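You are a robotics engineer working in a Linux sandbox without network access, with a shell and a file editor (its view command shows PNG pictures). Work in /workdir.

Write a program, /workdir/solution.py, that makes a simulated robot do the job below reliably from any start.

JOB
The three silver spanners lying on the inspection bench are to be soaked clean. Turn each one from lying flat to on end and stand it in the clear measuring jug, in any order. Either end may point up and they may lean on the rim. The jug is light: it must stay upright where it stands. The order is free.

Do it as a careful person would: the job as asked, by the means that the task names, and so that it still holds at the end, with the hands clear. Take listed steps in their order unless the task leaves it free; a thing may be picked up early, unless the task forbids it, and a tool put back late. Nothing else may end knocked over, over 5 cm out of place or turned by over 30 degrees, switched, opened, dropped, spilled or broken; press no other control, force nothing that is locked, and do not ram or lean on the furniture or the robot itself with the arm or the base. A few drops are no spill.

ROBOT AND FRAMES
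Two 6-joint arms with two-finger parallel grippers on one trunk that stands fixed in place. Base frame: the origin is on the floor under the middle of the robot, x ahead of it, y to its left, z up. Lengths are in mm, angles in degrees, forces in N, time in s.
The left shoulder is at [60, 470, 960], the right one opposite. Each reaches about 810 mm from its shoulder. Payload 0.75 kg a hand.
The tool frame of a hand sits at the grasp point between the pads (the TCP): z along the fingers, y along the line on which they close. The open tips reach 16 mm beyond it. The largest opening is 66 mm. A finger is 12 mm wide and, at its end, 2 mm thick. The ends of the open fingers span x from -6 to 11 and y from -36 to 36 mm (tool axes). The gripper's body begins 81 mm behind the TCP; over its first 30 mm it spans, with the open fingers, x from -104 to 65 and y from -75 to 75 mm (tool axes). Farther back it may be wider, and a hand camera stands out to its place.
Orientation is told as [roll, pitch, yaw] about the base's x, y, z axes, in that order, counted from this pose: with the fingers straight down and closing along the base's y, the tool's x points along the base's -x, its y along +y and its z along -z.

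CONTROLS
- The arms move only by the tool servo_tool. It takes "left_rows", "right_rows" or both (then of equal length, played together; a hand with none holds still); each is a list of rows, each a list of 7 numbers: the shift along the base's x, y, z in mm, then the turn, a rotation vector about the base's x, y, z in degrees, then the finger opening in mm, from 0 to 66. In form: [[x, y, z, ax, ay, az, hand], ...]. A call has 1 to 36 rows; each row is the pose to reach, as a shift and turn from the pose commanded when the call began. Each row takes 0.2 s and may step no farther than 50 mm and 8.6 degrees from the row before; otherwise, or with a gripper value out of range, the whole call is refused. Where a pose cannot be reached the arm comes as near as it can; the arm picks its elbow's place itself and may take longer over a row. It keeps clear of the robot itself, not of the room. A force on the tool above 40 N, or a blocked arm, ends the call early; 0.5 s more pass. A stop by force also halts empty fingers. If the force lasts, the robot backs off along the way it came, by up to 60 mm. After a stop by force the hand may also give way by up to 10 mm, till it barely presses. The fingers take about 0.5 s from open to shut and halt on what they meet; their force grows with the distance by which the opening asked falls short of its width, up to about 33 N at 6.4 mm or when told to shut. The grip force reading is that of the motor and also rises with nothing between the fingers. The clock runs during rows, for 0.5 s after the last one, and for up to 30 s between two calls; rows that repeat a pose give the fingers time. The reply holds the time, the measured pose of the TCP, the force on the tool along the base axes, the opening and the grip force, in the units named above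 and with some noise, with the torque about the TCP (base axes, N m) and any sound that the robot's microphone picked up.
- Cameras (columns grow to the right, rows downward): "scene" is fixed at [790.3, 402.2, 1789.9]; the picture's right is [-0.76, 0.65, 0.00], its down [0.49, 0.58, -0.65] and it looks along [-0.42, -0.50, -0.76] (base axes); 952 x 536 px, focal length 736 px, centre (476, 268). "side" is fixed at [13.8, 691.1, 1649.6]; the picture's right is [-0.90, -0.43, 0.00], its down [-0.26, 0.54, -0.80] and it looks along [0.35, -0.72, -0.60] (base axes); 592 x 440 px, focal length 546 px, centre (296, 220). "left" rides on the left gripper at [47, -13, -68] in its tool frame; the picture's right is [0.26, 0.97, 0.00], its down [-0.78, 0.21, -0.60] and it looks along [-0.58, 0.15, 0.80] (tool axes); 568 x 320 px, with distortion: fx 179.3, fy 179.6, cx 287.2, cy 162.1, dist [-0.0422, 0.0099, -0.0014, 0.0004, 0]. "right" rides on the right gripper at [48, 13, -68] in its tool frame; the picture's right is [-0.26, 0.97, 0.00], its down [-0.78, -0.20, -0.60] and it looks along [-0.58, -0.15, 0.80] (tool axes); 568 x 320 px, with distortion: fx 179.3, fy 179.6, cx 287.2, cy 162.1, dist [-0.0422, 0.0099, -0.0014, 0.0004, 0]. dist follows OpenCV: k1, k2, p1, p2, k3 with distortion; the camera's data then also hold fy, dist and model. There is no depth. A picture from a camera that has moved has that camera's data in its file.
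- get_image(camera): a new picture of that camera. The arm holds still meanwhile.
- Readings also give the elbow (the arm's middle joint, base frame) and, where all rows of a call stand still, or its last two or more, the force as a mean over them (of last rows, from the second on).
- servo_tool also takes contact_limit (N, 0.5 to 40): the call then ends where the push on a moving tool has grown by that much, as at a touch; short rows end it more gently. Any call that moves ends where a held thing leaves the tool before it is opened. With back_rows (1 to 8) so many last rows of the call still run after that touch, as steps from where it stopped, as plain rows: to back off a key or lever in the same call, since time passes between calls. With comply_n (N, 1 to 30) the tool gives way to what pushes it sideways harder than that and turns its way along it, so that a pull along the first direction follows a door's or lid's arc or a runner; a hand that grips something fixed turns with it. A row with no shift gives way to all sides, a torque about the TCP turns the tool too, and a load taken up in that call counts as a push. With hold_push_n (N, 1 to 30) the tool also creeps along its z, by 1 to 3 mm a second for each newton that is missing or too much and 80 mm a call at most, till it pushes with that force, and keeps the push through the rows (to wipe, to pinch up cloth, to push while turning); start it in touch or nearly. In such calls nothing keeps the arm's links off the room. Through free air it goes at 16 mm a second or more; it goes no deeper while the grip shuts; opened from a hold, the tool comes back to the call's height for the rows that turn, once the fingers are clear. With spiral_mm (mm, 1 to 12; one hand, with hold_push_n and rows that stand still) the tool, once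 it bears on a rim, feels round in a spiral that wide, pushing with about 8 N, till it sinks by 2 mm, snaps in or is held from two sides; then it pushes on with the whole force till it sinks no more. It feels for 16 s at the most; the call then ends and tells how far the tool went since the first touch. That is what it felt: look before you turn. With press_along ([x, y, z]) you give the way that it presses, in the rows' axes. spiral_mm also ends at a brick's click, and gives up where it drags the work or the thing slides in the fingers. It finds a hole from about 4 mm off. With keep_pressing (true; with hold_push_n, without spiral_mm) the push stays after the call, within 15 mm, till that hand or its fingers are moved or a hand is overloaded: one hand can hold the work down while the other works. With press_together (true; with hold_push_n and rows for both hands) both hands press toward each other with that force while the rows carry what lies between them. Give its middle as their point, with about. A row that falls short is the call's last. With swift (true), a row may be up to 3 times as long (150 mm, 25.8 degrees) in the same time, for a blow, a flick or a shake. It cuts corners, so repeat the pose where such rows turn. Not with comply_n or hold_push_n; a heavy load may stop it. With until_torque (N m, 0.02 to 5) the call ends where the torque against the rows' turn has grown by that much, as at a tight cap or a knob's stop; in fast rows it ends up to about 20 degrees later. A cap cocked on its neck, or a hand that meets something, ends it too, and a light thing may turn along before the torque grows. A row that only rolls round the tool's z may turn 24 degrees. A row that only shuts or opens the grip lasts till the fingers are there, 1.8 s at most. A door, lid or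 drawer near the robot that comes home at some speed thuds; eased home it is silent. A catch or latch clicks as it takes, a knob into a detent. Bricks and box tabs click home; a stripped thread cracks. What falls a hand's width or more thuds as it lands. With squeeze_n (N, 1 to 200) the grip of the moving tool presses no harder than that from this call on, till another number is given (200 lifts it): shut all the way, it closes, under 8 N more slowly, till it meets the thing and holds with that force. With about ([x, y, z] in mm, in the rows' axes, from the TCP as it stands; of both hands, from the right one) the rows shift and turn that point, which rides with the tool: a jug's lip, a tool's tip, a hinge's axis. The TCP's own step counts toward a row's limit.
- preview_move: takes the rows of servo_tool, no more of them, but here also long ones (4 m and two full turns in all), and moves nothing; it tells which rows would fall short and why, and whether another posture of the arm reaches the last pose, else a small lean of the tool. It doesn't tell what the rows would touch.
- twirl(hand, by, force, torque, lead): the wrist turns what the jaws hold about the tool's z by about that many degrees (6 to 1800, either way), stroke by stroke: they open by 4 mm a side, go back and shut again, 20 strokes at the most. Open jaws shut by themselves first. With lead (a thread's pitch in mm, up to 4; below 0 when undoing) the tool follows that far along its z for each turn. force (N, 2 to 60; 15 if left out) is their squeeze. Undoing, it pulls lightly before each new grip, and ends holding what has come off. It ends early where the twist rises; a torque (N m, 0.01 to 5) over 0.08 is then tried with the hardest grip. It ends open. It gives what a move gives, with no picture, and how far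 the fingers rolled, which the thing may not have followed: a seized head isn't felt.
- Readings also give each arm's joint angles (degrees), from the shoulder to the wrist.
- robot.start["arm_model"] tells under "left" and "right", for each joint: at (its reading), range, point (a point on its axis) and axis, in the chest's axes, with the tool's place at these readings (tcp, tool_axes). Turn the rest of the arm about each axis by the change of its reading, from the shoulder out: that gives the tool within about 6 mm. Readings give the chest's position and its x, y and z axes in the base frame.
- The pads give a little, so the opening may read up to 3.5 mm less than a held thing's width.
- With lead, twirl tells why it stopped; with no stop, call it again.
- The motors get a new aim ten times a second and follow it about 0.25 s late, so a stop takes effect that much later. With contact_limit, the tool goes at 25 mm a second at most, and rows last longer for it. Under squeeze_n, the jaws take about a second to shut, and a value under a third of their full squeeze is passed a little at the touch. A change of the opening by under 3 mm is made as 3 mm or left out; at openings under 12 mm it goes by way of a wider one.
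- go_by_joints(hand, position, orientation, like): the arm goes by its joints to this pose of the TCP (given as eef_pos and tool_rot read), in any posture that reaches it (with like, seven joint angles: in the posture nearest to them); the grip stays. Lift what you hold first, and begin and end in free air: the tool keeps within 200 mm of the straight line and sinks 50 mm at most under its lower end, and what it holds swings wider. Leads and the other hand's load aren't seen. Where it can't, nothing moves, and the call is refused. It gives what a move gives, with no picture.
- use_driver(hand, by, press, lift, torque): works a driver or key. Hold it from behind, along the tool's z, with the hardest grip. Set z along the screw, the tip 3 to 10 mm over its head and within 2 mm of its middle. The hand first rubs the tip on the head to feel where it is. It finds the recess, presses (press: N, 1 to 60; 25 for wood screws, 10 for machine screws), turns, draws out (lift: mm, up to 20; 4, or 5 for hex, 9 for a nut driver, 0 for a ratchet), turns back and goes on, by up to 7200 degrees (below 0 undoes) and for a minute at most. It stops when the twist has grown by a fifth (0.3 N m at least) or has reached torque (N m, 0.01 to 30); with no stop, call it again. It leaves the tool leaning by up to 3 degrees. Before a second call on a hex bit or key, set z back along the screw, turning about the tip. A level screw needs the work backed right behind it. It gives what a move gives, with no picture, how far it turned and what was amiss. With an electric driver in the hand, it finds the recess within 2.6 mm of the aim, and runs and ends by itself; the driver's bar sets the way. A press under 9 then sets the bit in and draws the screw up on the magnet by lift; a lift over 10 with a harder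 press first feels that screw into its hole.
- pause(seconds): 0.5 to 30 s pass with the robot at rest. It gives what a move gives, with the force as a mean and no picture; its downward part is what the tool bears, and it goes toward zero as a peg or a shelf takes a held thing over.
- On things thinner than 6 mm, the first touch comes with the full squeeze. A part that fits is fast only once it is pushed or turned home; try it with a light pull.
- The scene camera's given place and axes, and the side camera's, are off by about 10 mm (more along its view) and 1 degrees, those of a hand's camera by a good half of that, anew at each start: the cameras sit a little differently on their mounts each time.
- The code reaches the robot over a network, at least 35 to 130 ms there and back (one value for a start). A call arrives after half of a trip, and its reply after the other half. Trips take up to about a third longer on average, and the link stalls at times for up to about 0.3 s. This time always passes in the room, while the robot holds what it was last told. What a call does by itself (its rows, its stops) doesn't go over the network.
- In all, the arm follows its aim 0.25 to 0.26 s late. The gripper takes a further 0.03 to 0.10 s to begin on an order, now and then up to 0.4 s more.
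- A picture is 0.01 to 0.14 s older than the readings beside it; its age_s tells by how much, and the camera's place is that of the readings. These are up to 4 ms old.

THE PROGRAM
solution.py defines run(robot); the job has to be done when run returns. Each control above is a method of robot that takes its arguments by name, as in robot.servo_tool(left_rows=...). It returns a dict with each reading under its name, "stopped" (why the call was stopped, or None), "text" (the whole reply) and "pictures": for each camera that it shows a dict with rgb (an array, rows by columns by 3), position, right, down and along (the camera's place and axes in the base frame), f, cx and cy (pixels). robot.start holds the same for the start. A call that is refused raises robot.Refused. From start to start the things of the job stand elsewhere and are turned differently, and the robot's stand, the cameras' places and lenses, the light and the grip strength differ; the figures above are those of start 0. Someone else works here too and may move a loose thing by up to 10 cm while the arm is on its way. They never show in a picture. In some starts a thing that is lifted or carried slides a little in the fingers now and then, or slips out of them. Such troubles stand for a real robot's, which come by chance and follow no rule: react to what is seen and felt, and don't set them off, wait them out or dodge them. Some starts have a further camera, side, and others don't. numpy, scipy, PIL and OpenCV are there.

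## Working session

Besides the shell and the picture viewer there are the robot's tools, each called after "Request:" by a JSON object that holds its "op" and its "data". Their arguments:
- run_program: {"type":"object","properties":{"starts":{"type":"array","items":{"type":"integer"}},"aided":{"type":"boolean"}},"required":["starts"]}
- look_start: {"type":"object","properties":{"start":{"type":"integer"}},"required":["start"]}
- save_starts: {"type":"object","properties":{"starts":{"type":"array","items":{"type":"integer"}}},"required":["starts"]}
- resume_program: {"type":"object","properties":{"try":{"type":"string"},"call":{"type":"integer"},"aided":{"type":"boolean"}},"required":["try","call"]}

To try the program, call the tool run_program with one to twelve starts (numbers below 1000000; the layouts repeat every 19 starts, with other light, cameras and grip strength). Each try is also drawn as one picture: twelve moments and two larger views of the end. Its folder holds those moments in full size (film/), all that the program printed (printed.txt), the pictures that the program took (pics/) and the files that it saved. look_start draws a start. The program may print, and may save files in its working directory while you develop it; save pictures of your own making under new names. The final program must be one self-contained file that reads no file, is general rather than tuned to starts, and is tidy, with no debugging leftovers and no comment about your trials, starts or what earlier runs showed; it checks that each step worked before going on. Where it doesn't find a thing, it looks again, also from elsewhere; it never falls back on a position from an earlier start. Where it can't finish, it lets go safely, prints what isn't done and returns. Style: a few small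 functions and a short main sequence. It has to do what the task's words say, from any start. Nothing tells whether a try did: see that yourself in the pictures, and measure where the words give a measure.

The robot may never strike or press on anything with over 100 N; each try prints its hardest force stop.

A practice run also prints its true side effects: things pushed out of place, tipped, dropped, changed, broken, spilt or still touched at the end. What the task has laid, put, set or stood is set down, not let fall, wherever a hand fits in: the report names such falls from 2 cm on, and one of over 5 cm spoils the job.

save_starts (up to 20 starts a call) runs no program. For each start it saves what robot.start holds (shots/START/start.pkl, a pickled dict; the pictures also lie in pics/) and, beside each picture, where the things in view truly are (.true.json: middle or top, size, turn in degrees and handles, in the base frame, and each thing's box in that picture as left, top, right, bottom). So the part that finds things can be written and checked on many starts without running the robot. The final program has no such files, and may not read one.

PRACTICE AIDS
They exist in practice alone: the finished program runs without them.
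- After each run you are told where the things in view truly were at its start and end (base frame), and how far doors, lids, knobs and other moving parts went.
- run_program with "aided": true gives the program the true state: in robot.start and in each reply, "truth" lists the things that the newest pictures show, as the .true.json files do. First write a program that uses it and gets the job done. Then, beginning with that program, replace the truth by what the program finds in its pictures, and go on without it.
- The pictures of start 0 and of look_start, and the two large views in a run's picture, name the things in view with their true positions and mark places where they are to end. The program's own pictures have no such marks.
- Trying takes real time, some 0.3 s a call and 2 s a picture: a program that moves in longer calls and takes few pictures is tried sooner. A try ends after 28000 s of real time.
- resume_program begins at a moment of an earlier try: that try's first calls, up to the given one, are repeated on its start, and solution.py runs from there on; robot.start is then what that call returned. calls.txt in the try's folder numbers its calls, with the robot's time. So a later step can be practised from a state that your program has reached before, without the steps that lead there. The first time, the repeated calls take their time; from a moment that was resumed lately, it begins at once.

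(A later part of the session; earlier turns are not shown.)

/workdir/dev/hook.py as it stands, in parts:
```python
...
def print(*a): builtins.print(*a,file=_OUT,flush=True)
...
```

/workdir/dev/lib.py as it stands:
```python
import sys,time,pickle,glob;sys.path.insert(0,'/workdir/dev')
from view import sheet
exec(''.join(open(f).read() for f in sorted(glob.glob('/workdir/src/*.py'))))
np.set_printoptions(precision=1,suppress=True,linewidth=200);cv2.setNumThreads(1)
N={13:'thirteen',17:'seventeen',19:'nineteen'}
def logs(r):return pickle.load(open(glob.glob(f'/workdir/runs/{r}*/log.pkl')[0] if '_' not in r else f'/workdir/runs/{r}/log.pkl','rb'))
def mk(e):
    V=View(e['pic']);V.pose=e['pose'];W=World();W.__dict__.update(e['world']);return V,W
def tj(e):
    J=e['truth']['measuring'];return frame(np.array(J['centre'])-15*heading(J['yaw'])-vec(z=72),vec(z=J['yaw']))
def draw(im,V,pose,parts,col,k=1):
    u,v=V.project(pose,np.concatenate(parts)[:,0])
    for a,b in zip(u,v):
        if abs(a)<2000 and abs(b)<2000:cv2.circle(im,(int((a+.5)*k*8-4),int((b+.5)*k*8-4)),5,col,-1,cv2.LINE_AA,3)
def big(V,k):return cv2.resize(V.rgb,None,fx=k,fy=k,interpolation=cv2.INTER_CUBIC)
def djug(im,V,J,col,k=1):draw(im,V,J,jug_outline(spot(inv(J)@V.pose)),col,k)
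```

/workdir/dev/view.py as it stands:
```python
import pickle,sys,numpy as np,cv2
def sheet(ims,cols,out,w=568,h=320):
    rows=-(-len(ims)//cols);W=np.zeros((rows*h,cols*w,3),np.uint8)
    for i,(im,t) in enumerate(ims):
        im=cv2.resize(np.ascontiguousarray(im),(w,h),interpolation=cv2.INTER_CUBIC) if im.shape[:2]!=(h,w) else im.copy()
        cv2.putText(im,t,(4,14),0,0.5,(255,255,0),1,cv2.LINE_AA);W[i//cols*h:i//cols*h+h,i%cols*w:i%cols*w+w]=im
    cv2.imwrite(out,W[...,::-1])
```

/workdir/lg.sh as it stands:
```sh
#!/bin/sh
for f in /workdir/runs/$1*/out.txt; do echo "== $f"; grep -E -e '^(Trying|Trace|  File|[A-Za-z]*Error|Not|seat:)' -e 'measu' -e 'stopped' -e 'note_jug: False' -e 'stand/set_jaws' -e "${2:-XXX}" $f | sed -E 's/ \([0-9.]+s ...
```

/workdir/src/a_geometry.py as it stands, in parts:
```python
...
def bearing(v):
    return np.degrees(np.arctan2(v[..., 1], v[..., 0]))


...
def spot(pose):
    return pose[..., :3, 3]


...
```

```bash
cd /workdir && ls -d runs/02* && ./lg.sh 021 'note_spanners|pinch'
```

```text
runs/020_start1
runs/020_start10
runs/020_start16
runs/020_start2
runs/020_start3
runs/020_start6
runs/021_start4
== /workdir/runs/021_start4/out.txt
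note_spanners: 1.06/183 1.00/208 -> 13:[-6.2 -1.8 2. ] y-90 17:[-6.4 1.9 1. ] y-90
note_spanners: -> 
note_spanners: -> 
note_spanners: 1.09/201 0.99/172 -> 17:[0.1 0.8 1. ] y-92 13:[1.6 -1. 2. ] y-92
 #16 130s grasp/pinch o13.6 [thirt [371 48 864] y-90 t1 z-2]
 #36 165s next_step/stand o13.2 [measu [621 9 932] y0 t0 z0] [thirt [614 12 1002] y-10 t80 z54]
Trying again: the spanner did not reach the jug's floor
 #39 170s back_off o13.2 [measu [627 12 932] y-3 t0 z0] [thirt [628 21 1016] y-6 t80 z68]
 #42 177s check_jug/travel o0.0 stopped in row 16 (left hand): the held thing left the tool [measu [642 0 932] y31 t0 z0] [thirt [519 -16 881] y-64 t10 z0]
Trying again: the spanner slipped out
note_spanners: 1.07/199 -> 17:[-1.7 -0.2 1. ] y-93
note_spanners: 1.16/202 0.68/173 -> 17:[-0.4 -6.5 1. ] y-94 13:[17.2 -1.2 -13. ] y-87
 #51 204s grasp/travel o41.8 stopped in row 29 (left hand): the arm was blocked 
Trying again: stopped in row 29 (left hand): the arm was blocked
 #54 210s choose/travel o41.8 stopped in row 6 (left hand): the arm was blocked 
Trying again: stopped in row 6 (left hand): the arm was blocked
note_spanners: 0.82/197 -> 17:[-6.2 -5.2 1. ] y-92
 #67 233s grasp/pinch o16.6 [seven [428 50 865] y-90 t1 z-2]
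 #81 258s stand/seat o16.4 [measu [645 -2 933] y31 t0 z0] [seven [641 1 991] y166 t76 z31]
seat: True high 24 true 30.0 jugz -0 inside score 0.19 [6.2 0.8 -7.3]
Trying again: the spanner did not reach the jug's floor
 #101 290s stand/seat o16.4 [measu [650 -5 933] y29 t0 z0] [seven [657 3 989] y170 t76 z28]
seat: True high 26 true 28.0 jugz -0 inside score 0.20 [7.5 2.2 -4.4]
Trying again: the spanner did not reach the jug's floor
 #122 322s next_step/stand o16.4 [measu [646 -4 932] y29 t0 z0] [seven [624 -7 991] y149 t70 z34]
 #124 325s stand/seat o16.4 [measu [647 -5 932] y29 t0 z0] [seven [627 -13 975] y151 t69 z18]
seat: True high 8 true 22.0 jugz -3 inside score 0.13 [-9.4 -8.2 -7.2]
 #127 327s stand/set_jaws o30.4 [measu [648 -7 932] y30 t0 z0] [seven [645 -25 949] y148 t55 z2]
note_spanners: -> 
note_spanners: 0.61/173 -> 13:[-1.9 1.7 -13. ] y-74
 #148 364s grasp/pinch o11.8 [ninet [495 48 878] y-103 t90 z-9] [thirt [539 -7 872] y-71 t5 z-1]
 #160 385s park/travel o41.8 stopped in row 8 (left hand): the force on the tool passed its limit at 44 N (the readings are from after the stop) 
Trying again: stopped in row 8 (left hand): the force on the tool passed its limit at 44 N (the readings are from after the stop)
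 #162 388s park/travel o41.8 stopped in row 3 (left hand): the force on the tool passed its limit at 40 N (the readings are from after the stop) 
Trying again: stopped in row 3 (left hand): the force on the tool passed its limit at 40 N (the readings are from after the stop)
 #164 391s park/travel o41.8 stopped in row 3 (left hand): the force on the tool passed its limit at 44 N (the readings are from after the stop) 
Trying again: stopped in row 3 (left hand): the force on the tool passed its limit at 44 N (the readings are from after the stop)
 #166 395s park/travel o41.8 stopped in row 3 (left hand): the force on the tool passed its limit at 40 N (the readings are from after the stop) 
Trying again: stopped in row 3 (left hand): the force on the tool passed its limit at 40 N (the readings are from after the stop)
 #168 398s park/travel o41.8 stopped in row 3 (left hand): the force on the tool passed its limit at 45 N (the readings are from after the stop) 
Trying again: stopped in row 3 (left hand): the force on the tool passed its limit at 45 N (the readings are from after the stop)
 #170 401s park/travel o41.8 stopped in row 3 (left hand): the force on the tool passed its limit at 43 N (the readings are from after the stop) 
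Trying again: stopped in row 3 (left hand): the force on the tool passed its limit at 43 N (the readings are from after the stop)
 #172 405s park/travel o41.8 stopped in row 3 (left hand): the force on the tool passed its limit at 42 N (the readings are from after the stop) 
Trying again: stopped in row 3 (left hand): the force on the tool passed its limit at 42 N (the readings are from after the stop)
 #174 408s park/travel o41.8 stopped in row 3 (left hand): the force on the tool passed its limit at 43 N (the readings are from after the stop) 
Trying again: stopped in row 3 (left hand): the force on the tool passed its limit at 43 N (the readings are from after the stop)
 #176 412s park/travel o41.8 stopped in row 3 (left hand): the force on the tool passed its limit at 44 N (the readings are from after the stop) 
Trying again: stopped in row 3 (left hand): the force on the tool passed its limit at 44 N (the readings are from after the stop)
 #178 416s park/travel o41.8 stopped in row 4 (left hand): the force on the tool passed its limit at 41 N (the readings are from after the stop) 
Trying again: stopped in row 4 (left hand): the force on the tool passed its limit at 41 N (the readings are from after the stop)
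 #180 420s park/travel o41.8 stopped in row 3 (left hand): the force on the tool passed its limit at 40 N (the readings are from after the stop) 
Trying again: stopped in row 3 (left hand): the force on the tool passed its limit at 40 N (the readings are from after the stop)
 #182 423s park/travel o41.8 stopped in row 3 (left hand): the force on the tool passed its limit at 40 N (the readings are from after the stop) 
Trying again: stopped in row 3 (left hand): the force on the tool passed its limit at 40 N (the readings are from after the stop)
 #184 426s park/travel o41.8 stopped in row 3 (left hand): the force on the tool passed its limit at 40 N (the readings are from after the stop) 
Trying again: stopped in row 3 (left hand): the force on the tool passed its limit at 40 N (the readings are from after the stop)
note_spanners: 1.15/176 0.76/212 -> 13:[-3.6 -4.3 2. ] y-89 19:[-6. -6.4 1. ] y-104F
 #199 454s grasp/pinch o13.6 [thirt [381 41 864] y-89 t1 z-2]
 #213 478s stand/seat o13.6 [measu [651 -5 932] y30 t0 z0] [seven [648 -23 949] y149 t55 z2] [thirt [636 -36 979] y28 t78 z33]
 #214 479s stand/seat o13.6 [measu [650 -6 933] y30 t1 z0] [thirt [635 -38 978] y28 t76 z32]
seat: True high 26 true 32.0 jugz -4 inside score 0.14 [-7. 5.3 8.7]
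Trying again: the spanner did not reach the jug's floor
 #216 483s back_off o13.6 [measu [651 -6 932] y30 t0 z0] [thirt [646 -31 1084] y13 t83 z136]
 #233 508s next_step/stand o13.2 [measu [650 -7 933] y31 t1 z-1] [seven [648 -25 950] y148 t55 z4] [thirt [641 -51 989] y2 t79 z41]
 #234 511s stand/seat o13.2 [measu [651 -6 933] y31 t0 z0] [seven [648 -23 949] y149 t55 z3] [thirt [642 -49 989] y-4 t79 z42]
seat: True high 33 true 42.0 jugz -4 inside score 0.18 [2.9 6.3 2.2]
Trying again: the spanner did not reach the jug's floor
 #237 515s back_off o13.2 [measu [651 -7 932] y31 t0 z0] [thirt [649 -47 1058] y-18 t82 z110]
 #252 539s stand/seat o13.2 [measu [656 -4 933] y34 t0 z0] [seven [655 -21 949] y152 t55 z3] [thirt [657 -36 987] y5 t79 z40]
seat: True high 30 true 39.0 jugz -5 inside score 0.11 [5.1 7.2 6.2]
Trying again: the spanner did not reach the jug's floor
 #271 569s stand/seat o13.0 [measu [659 -1 932] y33 t0 z0] [seven [658 -18 949] y152 t55 z3] [thirt [637 -22 986] y51 t78 z39]
seat: True high 30 true 38.0 jugz -5 inside score 0.17 [0.9 -6.5 -2.3]
Trying again: the spanner did not reach the jug's floor
 #288 610s choose/travel o40.2 stopped in row 20 (left hand): the force on the tool passed its limit at 40 N (the readings are from after the stop) 
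Trying again: stopped in row 20 (left hand): the force on the tool passed its limit at 40 N (the readings are from after the stop)
 #290 615s choose/travel o43.2 stopped in row 6 (left hand): the force on the tool passed its limit at 55 N (the readings are from after the stop) 
Trying again: stopped in row 6 (left hand): the force on the tool passed its limit at 55 N (the readings are from after the stop)
 #292 619s choose/travel o43.2 stopped in row 4 (left hand): the force on the tool passed its limit at 44 N (the readings are from after the stop) 
Trying again: stopped in row 4 (left hand): the force on the tool passed its limit at 44 N (the readings are from after the stop)
 #294 623s choose/travel o43.2 stopped in row 4 (left hand): the force on the tool passed its limit at 43 N (the readings are from after the stop) 
Trying again: stopped in row 4 (left hand): the force on the tool passed its limit at 43 N (the readings are from after the stop)
note_spanners: 0.95/215 0.75/174 -> 19:[1. -3. 1.] y-106F 13:[-2.7 1.7 2. ] y-92
 #306 643s grasp/pinch o12.0 [thirt [378 31 864] y-88 t1 z-1]
 #325 675s stand/seat o11.8 [measu [662 -2 932] y34 t0 z0] [seven [661 -19 949] y154 t55 z3] [thirt [627 -19 975] y124 t75 z29]
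seat: True high 20 true 28.0 jugz -8 inside score 0.18 [-2.9 0.6 -6.1]
Trying again: the spanner did not reach the jug's floor
 #345 707s stand/seat o11.6 [measu [663 -4 932] y34 t0 z0] [seven [664 -18 950] y153 t61 z-2] [thirt [626 -35 970] y120 t76 z24]
seat: True high 13 true 25.0 jugz -5 inside score 0.14 [4.4 -4.2 -11.2]
 #348 709s stand/set_jaws o25.6 [thirt [649 -25 939] y161 t60 z0]
note_spanners: 1.08/223 -> 19:[-9.4 -5.2 1. ] y-106F
 #368 747s grasp/pinch o18.8 [ninet [471 53 865] y-105 t179 z-2]
 #372 752s lay_down/reach o0.0 stopped in row 4 (left hand): the held thing left the tool [ninet [467 55 865] y-104 t179 z-2]
Trying again: the spanner slipped out
note_spanners: 1.08/209 -> 19:[-6. -0.2 1. ] y-106F
 #386 776s grasp/pinch o18.8 [ninet [462 56 865] y-103 t179 z-2]
 #390 782s lay_down/reach o0.0 stopped in row 6 (left hand): the held thing left the tool [ninet [443 54 865] y-101 t179 z-2]
Trying again: the spanner slipped out
note_spanners: 1.11/209 -> 19:[-5.5 -2.5 1. ] y-102F
 #403 806s grasp/pinch o19.6 [ninet [441 54 865] y-101 t179 z-2]
 #407 811s lay_down/reach o0.0 stopped in row 6 (left hand): the held thing left the tool [ninet [419 56 865] y-99 t179 z-2]
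Trying again: the spanner slipped out
note_spanners: 0.89/221 -> 19:[-4.6 0.9 1. ] y-99F
 #420 839s grasp/pinch o19.8 [ninet [422 55 865] y-98 t179 z-2]
 #428 862s line_up/travel o0.0 stopped in row 18 (left hand): the held thing left the tool [ninet [666 -35 959] y-21 t62 z-1] [measu [667 -11 932] y39 t0 z0] [seven [677 -16 952] y160 t61 z-
Trying again: the spanner slipped out
note_spanners: -> 
note_spanners: -> 
note_spanners: -> 
Trying again: the spanner is not where it was
note_spanners: -> 
note_spanners: -> 
note_spanners: -> 
note_spanners: -> 
note_spanners: -> 
note_spanners: -> 
note_spanners: -> 
note_spanners: -> 
note_spanners: -> 
note_spanners: -> 
note_spanners: -> 
note_spanners: -> 
note_spanners: -> 
note_spanners: -> 
note_spanners: -> 
note_spanners: -> 
note_spanners: -> 
note_spanners: -> 
Not done: standing the 19 mm spanner in the jug
```

```bash
cd /workdir && f(){ sed -E 's/ \([0-9.]+s\)//; s/ +/ /g; s/\[ /[/g; s/stopped in row.*hand\)//; s/\(the readings.*one//' $1 | grep -v -E ' pic ' | cut -c1-175; }; f runs/021_start4/out.txt | awk '/#16 /,/#56 /' | grep -v -E '^(look|Trying)'; f runs/021_start4/out.txt | awk '/#156 /,/#164 /' | grep -v -E '^(look|Trying)';  cd dev; python3 -c "
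from lib import *
for r in ['021_start4','017_start4','020_start16']:
  L=logs(r);W=mk(L[5])[1];print(None if W.press is None else (spot(W.press),bearing(W.press[:3,0])))"
```

```text
 #16 130s grasp/pinch l n12 d[0 0 0 0 0 0 0] p[371 26 874] F[-5 4 7] o13.6 [thirt [371 48 864] y-90 t1 z-2]
 #17 132s next_step/line_up l n11 d[0 0 130 -11 -8 0 0] p[375 28 972] F[1 -2 -8] o13.6 [thirt [377 49 960] y-90 t10 z82]
 #18 134s next_step/line_up l n3 d[-4 -3 32 -3 -2 -1 0] p[373 25 1006] F[6 -9 -3] o13.6 [thirt [375 46 992] y-91 t13 z110]
note_grip: v4 0.36 tip[31.3 0.5 -0.3] lean-7 az0 side0 true [3.3 0.2 5.7]
 #20 142s check_jug/travel l n36 d[7 0 76 -80 27 124 0] p[380 22 1095] F[4 -12 3] o13.6 [thirt [379 2 1082] y65 t51 z201]
 #21 145s check_jug/travel l n14 d[-27 -41 -11 62 -33 -40 0] p[352 -16 1097] F[0 1 4] o13.4 [thirt [356 -13 1069] y-12 t63 z128]
 #22 146s travel/reach l n3 d[1 0 -27 0 -1 -4 0] p[351 -18 1062] F[1 -7 2] o13.4 [thirt [355 -14 1034] y-18 t64 z93]
 #23 147s travel/reach l n1 d[2 2 8 -1 0 0 0] p[354 -17 1062] F[2 -14 0] o13.4 [thirt [358 -13 1034] y-17 t64 z93]
 #24 148s travel/reach l n1 d[-1 1 8 -1 0 0 0] p[354 -17 1060] F[1 -6 -8] o13.4 [thirt [358 -12 1033] y-18 t64 z92]
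note_grip: v5 0.34 tip[29.3 0.5 -2.2] lean-9 az-0 side1 true [0.3 7. -2.8]
note_jug: True [-6.1 -6.7 0. ] score 0.34 z -1 sag [3.3 2.3]
plan_stand: 27.5 foot[-11. 8.] lean18 az21 tool21 q[540. -47. 85. 111. 29. 61.] entry[529. -50. 73. 124. 37. 55.] centre [622.8 13.5 947. ]
 #26 153s line_up/travel l n20 d[219 34 85 -10 -29 4 0] p[573 19 1164] F[-14 14 -1] o13.2 [thirt [592 23 1146] y140 t97 z198]
 #27 154s travel/reach l n2 d[0 -2 -19 2 0 -1 0] p[573 19 1151] F[1 -1 4] o13.2 [thirt [593 23 1133] y152 t97 z185]
note_grip: v6 0.31 tip[26.2 0.5 -2.3] lean-2 az0 side1 true [0.8 11.4 -1.1]
 #29 156s next_step/stand l n2 d[-1 -1 -7 3 7 0 0] p[576 17 1121] F[0 0 -5] o13.2 [thirt [592 22 1101] y-42 t89 z153]
 #30 157s next_step/stand l n3 d[-4 1 23 -2 -1 0 0] p[574 13 1130] F[0 0 -8] o13.2 [thirt [590 18 1110] y5 t88 z163]
 #31 158s next_step/stand l n2 d[-2 4 14 -1 -1 0 0] p[573 14 1143] F[3 -3 -7] o13.2 [thirt [589 18 1123] y52 t90 z175]
 #32 160s next_step/stand l n6 d[6 1 -53 1 3 0 0] p[572 19 1120] F[6 -6 2] o13.2 [thirt [588 24 1100] y32 t88 z152]
 #33 161s next_step/stand l n4 d[7 -4 -30 2 2 0 0] p[578 18 1095] F[-5 3 2] o13.2 [thirt [594 23 1075] y82 t90 z127]
 #34 162s next_step/stand l n1 d[1 -3 -5 1 1 0 0] p[579 17 1085] F[-11 14 0] o13.2 [thirt [595 22 1064] y26 t89 z117]
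 #35 164s next_step/stand l n5 d[13 -7 -46 2 7 0 0] p[590 9 1041] F[-15 14 0] o13.2 [thirt [603 14 1019] y-12 t82 z71]
 #36 165s next_step/stand l n5 d[16 2 -42 2 4 1 0] p[603 8 1024] F[-15 12 11] o13.2 [measu [621 9 932] y0 t0 z0] [thirt [614 12 1002] y-10 t80 z54]
 #37 166s next_step/stand l n3 d[4 3 -25 1 2 0 0] p[604 8 1023] F[-12 8 19] o13.2 
 #38 168s next_step/stand l n3 d[3 3 -25 1 2 0 0] p[605 8 1023] F[-11 3 28] o13.2 
 #39 170s back_off l n11 d[0 0 122 -6 -7 0 0] p[616 16 1037] F[0 0 -8] o13.2 [measu [627 12 932] y-3 t0 z0] [thirt [628 21 1016] y-6 t80 z68]
 #40 173s back_off l n10 d[-12 -8 108 -6 -7 -1 0] p[611 3 1145] F[1 -1 -7] o13.2 [thirt [626 5 1125] y60 t89 z177]
note_grip: v7 0.34 tip[25.1 0.2 -1.5] lean0 az0 side1 true [3.4 8. 1.6]
 #42 177s check_jug/travel l n19 d[-258 -53 -75 8 14 3 0] p[372 29 1162] F[4 -18 1] o0.0 : the held thing left the tool; the commanded pose is now the measured one [measu [642
 #43 179s back_off/set_jaws l n2 d[0 0 0 0 0 0 42] p[372 30 1162] F[4 -17 1] o41.8 [thirt [520 -13 879] y-66 t11 z-3]
plan_pick: left 13 tip[28.6 0. -6. ] lean-4 az0 side0 
 #44 188s choose/travel l n36 d[-19 80 -35 116 -19 -93 42] p[353 115 1132] F[-1 2 -8] o41.8 
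 #45 190s choose/travel l n9 d[-31 -5 18 -20 23 43 42] p[326 108 1145] F[3 -5 -2] o41.8 
 #46 191s travel/reach l n2 d[-3 -3 -1 4 -5 3 42] p[321 105 1148] F[9 -14 9] o41.8 
note_jug: True [-4.7 -4.2 0. ] score 0.35 z -2 sag [2.6 1.5]
note_spanners: 1.07/199 -> 17:[-1.7 -0.2 1. ] y-93
 #48 194s choose/travel l n6 d[-75 -99 -84 11 -20 8 42] p[243 13 1080] F[0 1 4] o41.8 
 #49 195s travel/reach l n2 d[3 -8 -16 1 1 0 42] p[244 6 1061] F[-3 20 -7] o41.8 
note_jug: True [-0.3 -11.4 0. ] score 0.31 z -3 sag [3.6 2. ]
note_spanners: 1.16/202 0.68/173 -> 17:[-0.4 -6.5 1. ] y-94 13:[17.2 -1.2 -13. ] y-87
plan_pick: left 13 tip[-28.6 0. -6. ] lean44 az-168 side0 drag to [371.6 49. 866. ]
 #51 204s grasp/travel l n29 d[288 101 -140 34 -33 -142 42] p[510 108 944] F[19 -11 3] o41.8 : the arm was blocked; the commanded pose is now the measured one 
 #52 206s back_off l n6 d[0 0 60 -4 -5 0 42] p[507 110 986] F[7 -4 -5] o41.8 
 #53 207s back_off/set_jaws l n2 d[0 0 0 0 0 0 42] p[507 110 987] F[2 -2 -7] o41.8 
plan_pick: left 13 tip[-28.6 0. -6. ] lean44 az-168 side0 drag to [371.6 49. 866. ]
 #54 210s choose/travel l n11 d[-37 114 159 6 -4 21 42] p[421 171 1010] F[-13 7 -3] o41.8 : the arm was blocked; the commanded pose is now the measured one 
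 #55 212s back_off l n6 d[0 0 60 -5 -6 0 42] p[426 168 1051] F[1 -2 -8] o41.8 
 #56 213s back_off/set_jaws l n2 d[0 0 0 0 0 0 42] p[426 169 1052] F[2 -2 -7] o41.8 
 #156 377s lay_down/seat l n1 d[0 0 7 0 0 0 0] p[374 85 874] F[-2 -1 0] o11.8 
 #157 378s lay_down/set_jaws l n2 d[0 0 0 0 0 0 32] p[370 85 874] F[-5 3 2] o31.2 [thirt [380 40 864] y-88 t1 z-2]
 #158 380s lay_down/back_off l n6 d[0 0 60 -5 -4 0 32] p[375 84 920] F[12 -9 -5] o31.8 
 #159 381s back_off/set_jaws l n2 d[0 0 0 0 0 0 42] p[375 84 920] F[3 -5 -7] o41.8 
plan_pick: right 13 tip[28.6 0. -6. ] lean12 az0 side0 
 #160 385s park/travel l n23 d[-143 432 319 11 19 106 42] p[397 177 1027] F[5 -3 3] o41.8 : the force on the tool passed its limit at 44 N  
 #161 386s back_off/set_jaws r n2 d[0 0 0 0 0 0 42] p[274 -528 1205] F[0 0 0] o42.0 
plan_pick: right 13 tip[28.6 0. -6. ] lean12 az0 side0 
 #162 388s park/travel l n18 d[-165 339 212 13 11 97 42] p[393 180 1025] F[1 0 1] o41.8 : the force on the tool passed its limit at 40 N  
 #163 389s back_off/set_jaws r n2 d[0 0 0 0 0 0 42] p[274 -528 1205] F[0 0 0] o42.0 
plan_pick: right 13 tip[28.6 0. -6. ] lean12 az0 side0 
 #164 391s park/travel l n18 d[-161 336 213 13 9 98 42] p[386 183 1026] F[-3 0 0] o41.8 : the force on the tool passed its limit at 44 N  
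None
(array([450.8, 379.5, 860. ]), np.float64(5.594742175924155))
(array([449.4, 418.3, 860. ]), np.float64(4.797986347168161))
```

```bash
cd /workdir && cat mk.sh lg.sh && wc -l src/* dev/hook.py && cat src/a_geometry.py src/c_plan.py
```

```text
#!/bin/sh
cd /workdir; cat src/a_geometry.py src/b_vision.py src/c_plan.py src/d_act.py > solution.py
[ "$1" = final ] || cat dev/hook.py $2 >> solution.py
python3 -m py_compile solution.py && wc -l solution.py
#!/bin/sh
for f in /workdir/runs/$1*/out.txt; do echo "== $f"; grep -E -e '^(Trying|Trace|  File|[A-Za-z]*Error|Not|seat:)' -e 'measu' -e 'stopped' -e 'note_jug: False' -e 'stand/set_jaws' -e "${2:-XXX}" $f | sed -E 's/ \([0-9.]+s\)//; s/ +/ /g; s/\[ /[/g; s/ [lr] n[0-9]+ d\[[^]]*\] p\[[^]]*\] F\[[^]]*\]//; s/; the commanded pose is now the measured one//' | cut -c1-190; done
  109 src/a_geometry.py
  248 src/b_vision.py
  249 src/c_plan.py
  338 src/d_act.py
   66 dev/hook.py
 1010 total
"""Stands three spanners on end in a measuring jug.

Lengths are in mm and angles in degrees; poses are 4 x 4 matrices in the base frame.
A spanner's x points to its fork. A grip is the tool's pose in the frame of a spanner.
"""
from collections import Counter
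from contextlib import suppress
from itertools import permutations, product

import cv2
import numpy as np
from numpy.linalg import inv, norm
from scipy.spatial.transform import Rotation

BENCH = 860.0
WORK_AREA = np.array([[150, -600], [800, 600]])
LENGTHS = {13: 175.0, 17: 202.0, 19: 216.0}
JUG_HEIGHT, JUG_FLOOR = 145.0, 4.0
JUG_FOOT, JUG_RIM, JUG_SPOUT = 50.0, 59.0, 70.0
PRESS_BODY = [((-55, -125, 0), (55, 100, 22)), ((-30, 10, 22), (30, 80, 170)), ((-30, -100, 170), (30, 80, 240))]
PRESS_ROOM = [((-60, -135, 0), (60, 135, 22)), ((-50, -110, 0), (50, 110, 330)), ((-70, -45, 0), (70, 45, 455))]

SHOULDERS = {"left": np.array([60.0, 470, 960]), "right": np.array([60.0, -470, 960])}
LINK, WRIST_TO_TCP = 303.0, 200.0
HAND_BODY = [((-15, -75, -108), (19, 75, -81)), ((-25, -25, -200), (25, 25, -81)),
             ((44, -24, -87), (65, 24, -67)), ((-106, -21, -142), (-58, 21, -102))]
FINGERTIP = (4, 0, 16)
FINGER_SHADOW = np.array([(7, 0, 16), (-4, 0, 16), (-26, 0, -80), (15, 36, -38), (15, 66, -48), (-30, 120, -70)])
OPEN = 42.0
# Where the spanners stand, seen from the shoulder: the foot's place (ahead, left), the way they lean and how far.
SLOTS = [(-11, 12, 24, 18), (-13, -15, -22, 18), (-30, 0, 0, 23)]
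# How far the left and the right arm swing inward, one survey after the other, while something is missing.
LOOKOUTS = [(-15, -15), (30, -15), (-15, 30), (60, -15), (-15, 60), (10, 10)]
STEPS = 60


# ---------------------------------------------------------------- geometry

def vec(x=0, y=0, z=0):
    return np.stack(np.broadcast_arrays(x, y, z), -1).astype(float)


def heading(angle):
    return vec(np.cos(np.radians(angle)), np.sin(np.radians(angle)))


def bearing(v):
    return np.degrees(np.arctan2(v[..., 1], v[..., 0]))


def unit(v):
    return v / norm(v, axis=-1, keepdims=True)


def frame(shift=(0, 0, 0), turn=(0, 0, 0)):
    """Poses from shifts and rotation vectors."""
    shift, turn = np.broadcast_arrays(np.asarray(shift, float), np.radians(turn))
    pose = np.zeros(shift.shape[:-1] + (4, 4))
    pose[..., :3, :3] = Rotation.from_rotvec(turn.reshape(-1, 3).copy()).as_matrix().reshape(shift.shape + (3,))
    pose[..., :3, 3], pose[..., 3, 3] = shift, 1
    return pose


def spot(pose):
    return pose[..., :3, 3]


def turn_between(first, second):
    return Rotation.from_matrix(second[:3, :3] @ first[:3, :3].T).as_rotvec(degrees=True)


def raised(pose, height):
    return frame(vec(z=height)) @ pose


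def flat(pose, height):
    """The pose laid flat at a height over the bench, with the same side up."""
    return frame((*pose[:2, 3], BENCH + height), vec(z=bearing(pose[:3, 0]))) @ frame(turn=vec(180 * (pose[2, 2] < 0)))


def about(point, turn):
    return frame(point, turn) @ frame(-point)


def place(pose, points):
    return points @ np.swapaxes(pose[..., :3, :3], -1, -2) + pose[..., None, :3, 3]


def grid(*axes):
    return np.stack(np.meshgrid(*axes, indexing="ij"), -1).reshape(-1, len(axes))


def fill(boxes, step):
    """Points throughout boxes that are given by their lowest and highest corners."""
    return np.concatenate([grid(*(np.linspace(a, b, int((b - a) / step) + 2) for a, b in zip(*box))) for box in boxes])


def search(score, spread, rounds, count=300):
    """Narrows a random cloud of parameters down on the best score(parameters, round)."""
    rng = np.random.default_rng(0)
    cloud = rng.normal(size=(count * 6, len(spread)))
    for stage in rounds:
        value = score(cloud * spread, stage)
        best = cloud[np.argsort(-value)[:count // 10]]
        a, b, c = best[rng.integers(len(best), size=(3, count))]
        cloud = np.r_[best, a + (b - c) * rng.uniform(0.1, 0.7, (count, 1)) + rng.normal(size=a.shape) * 0.02 * stage]
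    return best[0] * spread, value.max()


# ---------------------------------------------------------------- planning

def euler(order, *angles):
    return Rotation.from_euler(order, np.stack(angles, -1), degrees=True)


def elbow_bend(reach):
    return np.degrees(np.arccos(np.minimum(reach / (2 * LINK), 1)))


def posture(hand, tool):
    """The wrist's distance, bearing and angle from the vertical, seen from the shoulder, and its three joint angles."""
    wrist = spot(tool) - WRIST_TO_TCP * tool[..., :3, 2] - SHOULDERS[hand]
    reach, pan, slope = norm(wrist, axis=-1), bearing(wrist), np.degrees(np.arccos(unit(wrist)[..., 2]))
    turn = euler("ZY", pan, slope + elbow_bend(reach)).inv() * Rotation.from_matrix(tool[..., :3, :3])
    return np.concatenate([vec(reach, pan, slope), turn.as_euler("ZYZ", degrees=True)], -1)


def tool_at(hand, postures):
    reach, pan, slope, *joints = postures.T
    turn = euler("ZY", pan, slope + elbow_bend(reach)) * euler("ZYZ", *joints)
    wrist = SHOULDERS[hand] + euler("ZY", pan, slope).apply(vec(z=reach))
    return frame(wrist, turn.as_rotvec(degrees=True)) @ frame(vec(z=WRIST_TO_TCP))


def lifted(hand, tool, height):
    """The tool raised as by the shoulder alone, which keeps it in reach."""
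    out = (spot(tool) - SHOULDERS[hand]) * (1, 1, 0)
    return raised(about(spot(tool), np.degrees(np.cross(out, vec(z=height)) / np.sum(out ** 2, -1, keepdims=True))) @ tool, height)


def excess(value, limit, step):
    return (np.maximum(value - limit, 0) / step) ** 2


def strain(hand, tools):
    """A cost that grows near full stretch, joint limits and a straight wrist."""
    reach, _, slope, roll, bend, twist = posture(hand, tools).T
    return (excess(reach, 540, 15) + excess(reach, 580, 4) + excess(230, reach, 15) + excess(slope - elbow_bend(reach), 72, 3)
            + excess(abs(roll), 145, 8) + excess(abs(twist), 150, 8) + excess(20, bend, 4) + excess(bend, 112, 4))


def hand_points(opening):
    fingers = [((low, -opening / 2 - thick, back), (high, opening / 2 + thick, front)) for low, high, thick, back, front in
               ((-4, 9, 3, 0, 16), (-12, 17, 11, -25, -8), (-22, 25, 28, -81, -40))]
    return fill(fingers + HAND_BODY, 16)


def spanner_boxes(size):
    half, ring, head, shank = LENGTHS[size] / 2, 0.7 * size + 1.4, 1.14 * size, 0.55 * size
    return [((-half, -ring, -5), (2 * ring - half, ring, 5)), ((-half, -shank, -3), (half, shank, 3)),
            ((half - 1.8 * head, -head, -4), (half, head, 4))]


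class World:
    """What is known of the bench. Standing spanners are kept by their shift from the jug."""

    def __init__(self):
        self.jug, self.press = frame(), None
        self.lying, self.standing, self.places, self.snags = {}, {}, [], []
        self.jug_lost, self.surveys, self.tries = True, 0, Counter()

    def missing(self):
        """The parts of the job that are not known to be done."""
        sizes = [size for size in LENGTHS if size in self.lying or size not in self.standing]
        return [f"standing the {size} mm spanner in the jug" for size in sizes] + ["finding the jug upright"] * self.jug_lost

    def room(self, points, but=None):
        """The distance from each point to the nearest thing other than the given spanner."""
        things = [(pose, spanner_boxes(size)) for size, pose in self.lying.items() if size != but]
        things += [(self.jug @ pose, spanner_boxes(size)) for size, pose in self.standing.items()]
        things += [] if self.press is None else [(self.press, PRESS_ROOM)]
        x, y, z = np.moveaxis(points - spot(self.jug), -1, 0)
        inner, outer = (np.interp(z, (0, 125, JUG_HEIGHT), (JUG_FOOT, JUG_RIM - 1, top)) for top in (JUG_RIM, JUG_SPOUT))
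        room = np.hypot(np.hypot(x, y) - np.clip(np.hypot(x, y), inner, outer), np.maximum(z - JUG_HEIGHT, 0)) - 1
        for pose, boxes in things:
            local = np.float32(np.moveaxis(place(inv(pose), points), -1, 0)).copy()
            for box in boxes:
                room = np.minimum(room, np.sqrt(sum((axis - np.clip(axis, a, b)) ** 2 for axis, a, b in zip(local, *box))))
        return room

    def cost(self, hand, tools, but=None):
        return strain(hand, tools) + self.crowding(hand, tools, OPEN, but)

    def crowding(self, hand, tools, opening, but=None):
        """A cost that grows as hand and forearm come near things."""
        points = hand_points(opening)
        wanted = np.minimum(4 + 0.2 * (FINGERTIP[2] - points[:, 2]), 22)
        reach, pan, slope = posture(hand, tools).T[:3]
        elbow = SHOULDERS[hand] + euler("ZY", pan, slope - elbow_bend(reach)).apply(vec(z=LINK))
        forearm = np.linspace(elbow, spot(tools @ frame(vec(z=-WRIST_TO_TCP))), 12, axis=1)
        return excess(wanted, self.room(place(tools, points), but), wanted / 5).max(1) + excess(60, self.room(forearm).min(1), 10)


def grip_pose(end, offset, lean, skew=0, side=0):
    """The tool in the frame of a lying spanner; it leans toward the end that will point up (0: fork, 180: ring)."""
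    return (frame(turn=vec(z=end)) @ frame(vec(offset, 0, -6), vec(z=skew)) @ frame(turn=vec(side))
            @ frame(turn=vec(y=lean)) @ frame(turn=vec(180)) @ frame(-vec(*FINGERTIP)))


def face_up(spanner):
    return frame(spot(spanner), vec(z=bearing(spanner[:3, 0])))


def stand_poses(size, grip, foot, top, facing):
    """Spanners with the lower end at foot, the shank through top and the side that is away from the hand toward facing."""
    up = unit(top - foot)
    x = up * np.sign(grip[0, 0])
    y = unit(np.cross(heading(facing) * np.sign(grip[2, 2]), x))
    poses = frame(foot + up * LENGTHS[size] / 2)
    poses[..., :3, :3] = np.stack([x, y, np.cross(x, y)], -1)
    return poses


def way_in(size, grip, foot, leaning, lean, facing):
    """The spanner's poses, as shifts from the jug: from upright over the rim down to the floor, and last at rest on the rim."""
    entry, toward = foot * 0.5 - 8 * heading(facing), heading(leaning)
    slant = toward * np.tan(np.radians(lean))[..., None]
    way = [stand_poses(size, grip, low + vec(z=height), low + vec(z=height + 1) + share * slant, facing)
           for low, height, share in ((entry, 175, 0), (entry, 120, 0.2), (entry, 70, 0.6), (foot, 30, 0.85), (foot, JUG_FLOOR, 1))]
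    along = np.sum(foot * toward, -1, keepdims=True)
    to_rim = np.sqrt(abs(along ** 2 + (JUG_RIM - 6) ** 2 - np.sum(foot ** 2, -1, keepdims=True))) - along
    return way + [stand_poses(size, grip, foot + vec(z=JUG_FLOOR), foot + toward * to_rim + vec(z=JUG_HEIGHT), facing)]


def plan_stand(world, hand, size, grip, now=None):
    """The best way to stand a spanner that is held with this grip, as (cost, way in).

    It leans well away from the hand, so that it cannot topple back, and stops short of the rim, which would rock the jug.
    """
    fan = bearing(spot(world.jug) - SHOULDERS[hand])
    slot, spread = np.r_[SLOTS[len(world.standing.keys() - {size})], 0], np.array([9, 8, 12, 3, 14])
    body = fill(spanner_boxes(size), 12)

    def way(x):
        ahead, left, leaning, lean, twist = (slot + x).T
        foot = ahead[..., None] * heading(fan) + left[..., None] * heading(fan + 90)
        return way_in(size, grip, foot, fan + leaning, lean, fan + leaning + twist)

    def score(x, _):
        entry, _, half, low, final, _ = (world.jug @ poses for poses in way(x))
        cost = 0.5 * np.sum((x / spread) ** 2, 1) + excess(18, slot[3] + x[:, 3], 0.8)
        cost += np.max([strain(hand, poses @ grip) for poses in (entry, half, final)], 0)
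        if now is not None:
            cost += excess(abs(posture(hand, final @ grip)[:, 5] - posture(hand, now)[5]), 90, 30)
        for snag in world.snags:
            cost += excess(20, norm(spot(final)[:, :2] - snag, axis=1), 4)
        good = np.argsort(cost)[:120]
        tight = [world.room(place(poses[good], body), size).min(1) for poses in (half, low, final)]
        cost[good] += (world.crowding(hand, final[good] @ grip, size + 14, size)
                       + excess(9, tight[0], 5) + excess(9, tight[1], 5) + excess(8, tight[2], 2.5) - 1e6)
        return -cost - 1e6

    x, value = search(score, spread, (3, 2, 1, 1), 120)
    return -value, way(x)


def plan_pick(world, hands):
    """The next move, as (hand, size, grip, goal). With a goal, the spanner is first to be laid there, where it is easier to take.

    The shortest goes first if it can, as the fingers reach deepest into the jug for it.
    """
    options = []
    sizes = sorted(world.lying, key=lambda size: (world.tries[size] // 4, size))
    for (place_in_line, hand), (rank, size) in product(enumerate(hands), enumerate(sizes)):
        spanner, near = face_up(world.lying[size]), 52 - 1.8 * size
        end, offset, lean = np.r_[grid([0], [near], range(-4, 38, 8)), grid([180], [near + 3, 40], range(-4, 38, 8))].T
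        grips = grip_pose(end, offset, lean)
        liking = 3 * place_in_line + 20 * rank + ((lean - 8) / 20) ** 4 + (offset - near) / 15
        options += [(cost, hand, size, grip, grip, None) for cost, grip in zip(liking + world.cost(hand, spanner @ grips, size), grips)]
        kinds = grid([0, 180], [0, near], [0, 20, 32, 44], [0, -12, 12, -24, 24], [0, -6, 6])
        drag_costs = world.cost(hand, spanner @ grip_pose(*kinds.T), size) + np.sum((kinds[:, 2:] / (50, 15, 6)) ** 2, 1)
        drag = grip_pose(*kinds[drag_costs.argmin()])
        for former, share in product(world.places, (0, 0.3)):
            goal = frame(share * (spot(spanner) - spot(former))) @ former
            costs = (liking + world.cost(hand, goal @ grips, size) + 2 + norm(spot(goal) - spot(spanner)) / 60
                     + drag_costs.min() + world.cost(hand, goal @ drag[None], size)
                     + excess(12, world.room(place(goal, fill(spanner_boxes(size), 12)), size).min(), 1))
            options += [(cost, hand, size, grip, drag, goal) for cost, grip in zip(costs, grips)]
    best, choice, stand_costs = np.inf, None, {}
    for cost, hand, size, grip, first_grip, goal in sorted(options, key=lambda option: option[0]):
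        key = hand, size, grip.tobytes()
        if key not in stand_costs and cost + 1 < best and len(stand_costs) < 16:
            stand_costs[key] = plan_stand(world, hand, size, grip)[0]
            if cost + stand_costs[key] < best:
                best, choice = cost + stand_costs[key], (hand, size, first_grip, goal)
    return choice


def unseen(arm, tools, pose, outline):
    """For each tool pose, the share of an outline that the hand camera would miss, if the thing lay a little off."""
    points = (np.concatenate(outline)[::3, :1] + grid([-15, 15], [-15, 15], [0])).reshape(-1, 3)
    view = arm.view if arm.held else arm.empty_view
    return 1 - view.shows(view.pose @ inv(tools @ arm.mount) @ pose, points).mean(1)


def plan_looks(world, arm, size, grip, high):
    """Tool poses much like the grip from which the whole spanner is seen: from near, or from high along with the jug."""
    spanner, heights = face_up(world.lying[size]), [160, 190, 230, 270] if high else [45, 65, 90]
    offset, lean, skew, side, height = grid([30, 60, 90], np.arange(-20, 41, 10), [0, -20, 20], np.arange(-30, 31, 15), heights).T
    grips = grip_pose(180 * (grip[0, 0] < 0), offset, lean, skew, side)
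    grips = grips @ frame(vec(z=height / grips[:, 2, 2]))
    tools, unlike = spanner @ grips, np.sum((grips - grip)[:, :3, :3] ** 2, (1, 2))
    cost = 40 * unseen(arm, tools, spanner, spanner_outline(size)) + (lean / 20) ** 2
    cost += unlike + (side / 20) ** 2 + 10 * unseen(arm, tools, world.jug, jug_outline(vec(999))) if high else 8 * unlike + height / 30
    return cheapest(world, arm.hand, tools, cost)


def cheapest(world, hand, tools, cost):
    """Yields the cheapest of the tool poses, then two more that lie well away from those before."""
    cost = cost + strain(hand, tools)
    for _ in range(3):
        good = np.argsort(cost)[:250]
        best = tools[good[np.argmin(cost[good] + world.crowding(hand, tools[good], 66))]]
        yield best
        cost += excess(150, norm(spot(tools) - spot(best), axis=1), 20)


def plan_jug_looks(world, arm, tool):
    """Places over the bench for the tool, turned much as it is, from which the jug is seen past fingers and load."""
    back, aside, height, dip = grid(range(40, 241, 25), range(-180, 181, 30), range(210, 361, 30), [0, 10, 20]).T
    ahead = bearing(tool[:3, 2])
    tools = frame(spot(world.jug) + vec(z=height), dip[:, None] * heading(ahead + 90)) @ frame(-spot(tool)) @ tool
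    tools = frame(place(frame(turn=vec(z=ahead)), vec(-back, aside))) @ tools
    astray = np.min([norm((spot(tools) - spot(pose))[:, :2], axis=1) for pose in [world.jug, *world.places]], 0)
    cost = (20 * unseen(arm, tools, world.jug, jug_outline(vec(999))) + norm(vec(back, aside, height - 180), axis=1) / 40
            + dip / 15 + excess(70, world.room(place(tools, arm.load())).min(1), 8) + excess(astray, 60, 40))
    return cheapest(world, arm.hand, tools, cost)


def plan_route(world, hand, start, goal, load):
    """Tool poses that lead joint by joint from start to goal, in an arch that keeps arm and load clear."""
    first, last = posture(hand, np.array([start, goal]))

    def route(arch, count):
        time = np.linspace(0, np.pi, count)[:, None]
        return tool_at(hand, first + (last - first) * (1 - np.cos(time)) / 2 + np.sin(time) * (*arch, 0, 0, 0))

    def cost(arch):
        tools = route(arch, 20)
        points = place(tools, np.r_[load, fill(HAND_BODY, 1000)])
        room = np.minimum(world.room(points), points[..., 2] - BENCH).min(1)
        wanted = np.min([room[end] + norm(points - points[end], axis=2).max(1) / 3 for end in (0, -1)], 0)
        return (np.mean(world.cost(hand, tools) + excess(np.minimum(wanted, 70), room, 10))
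                + np.sum((arch / (200, 30, 40)) ** 2))

    return route(min(grid([0, -70, -140], [0, -12, 12], [0, -5, -12, -22]), key=cost), 200)
```

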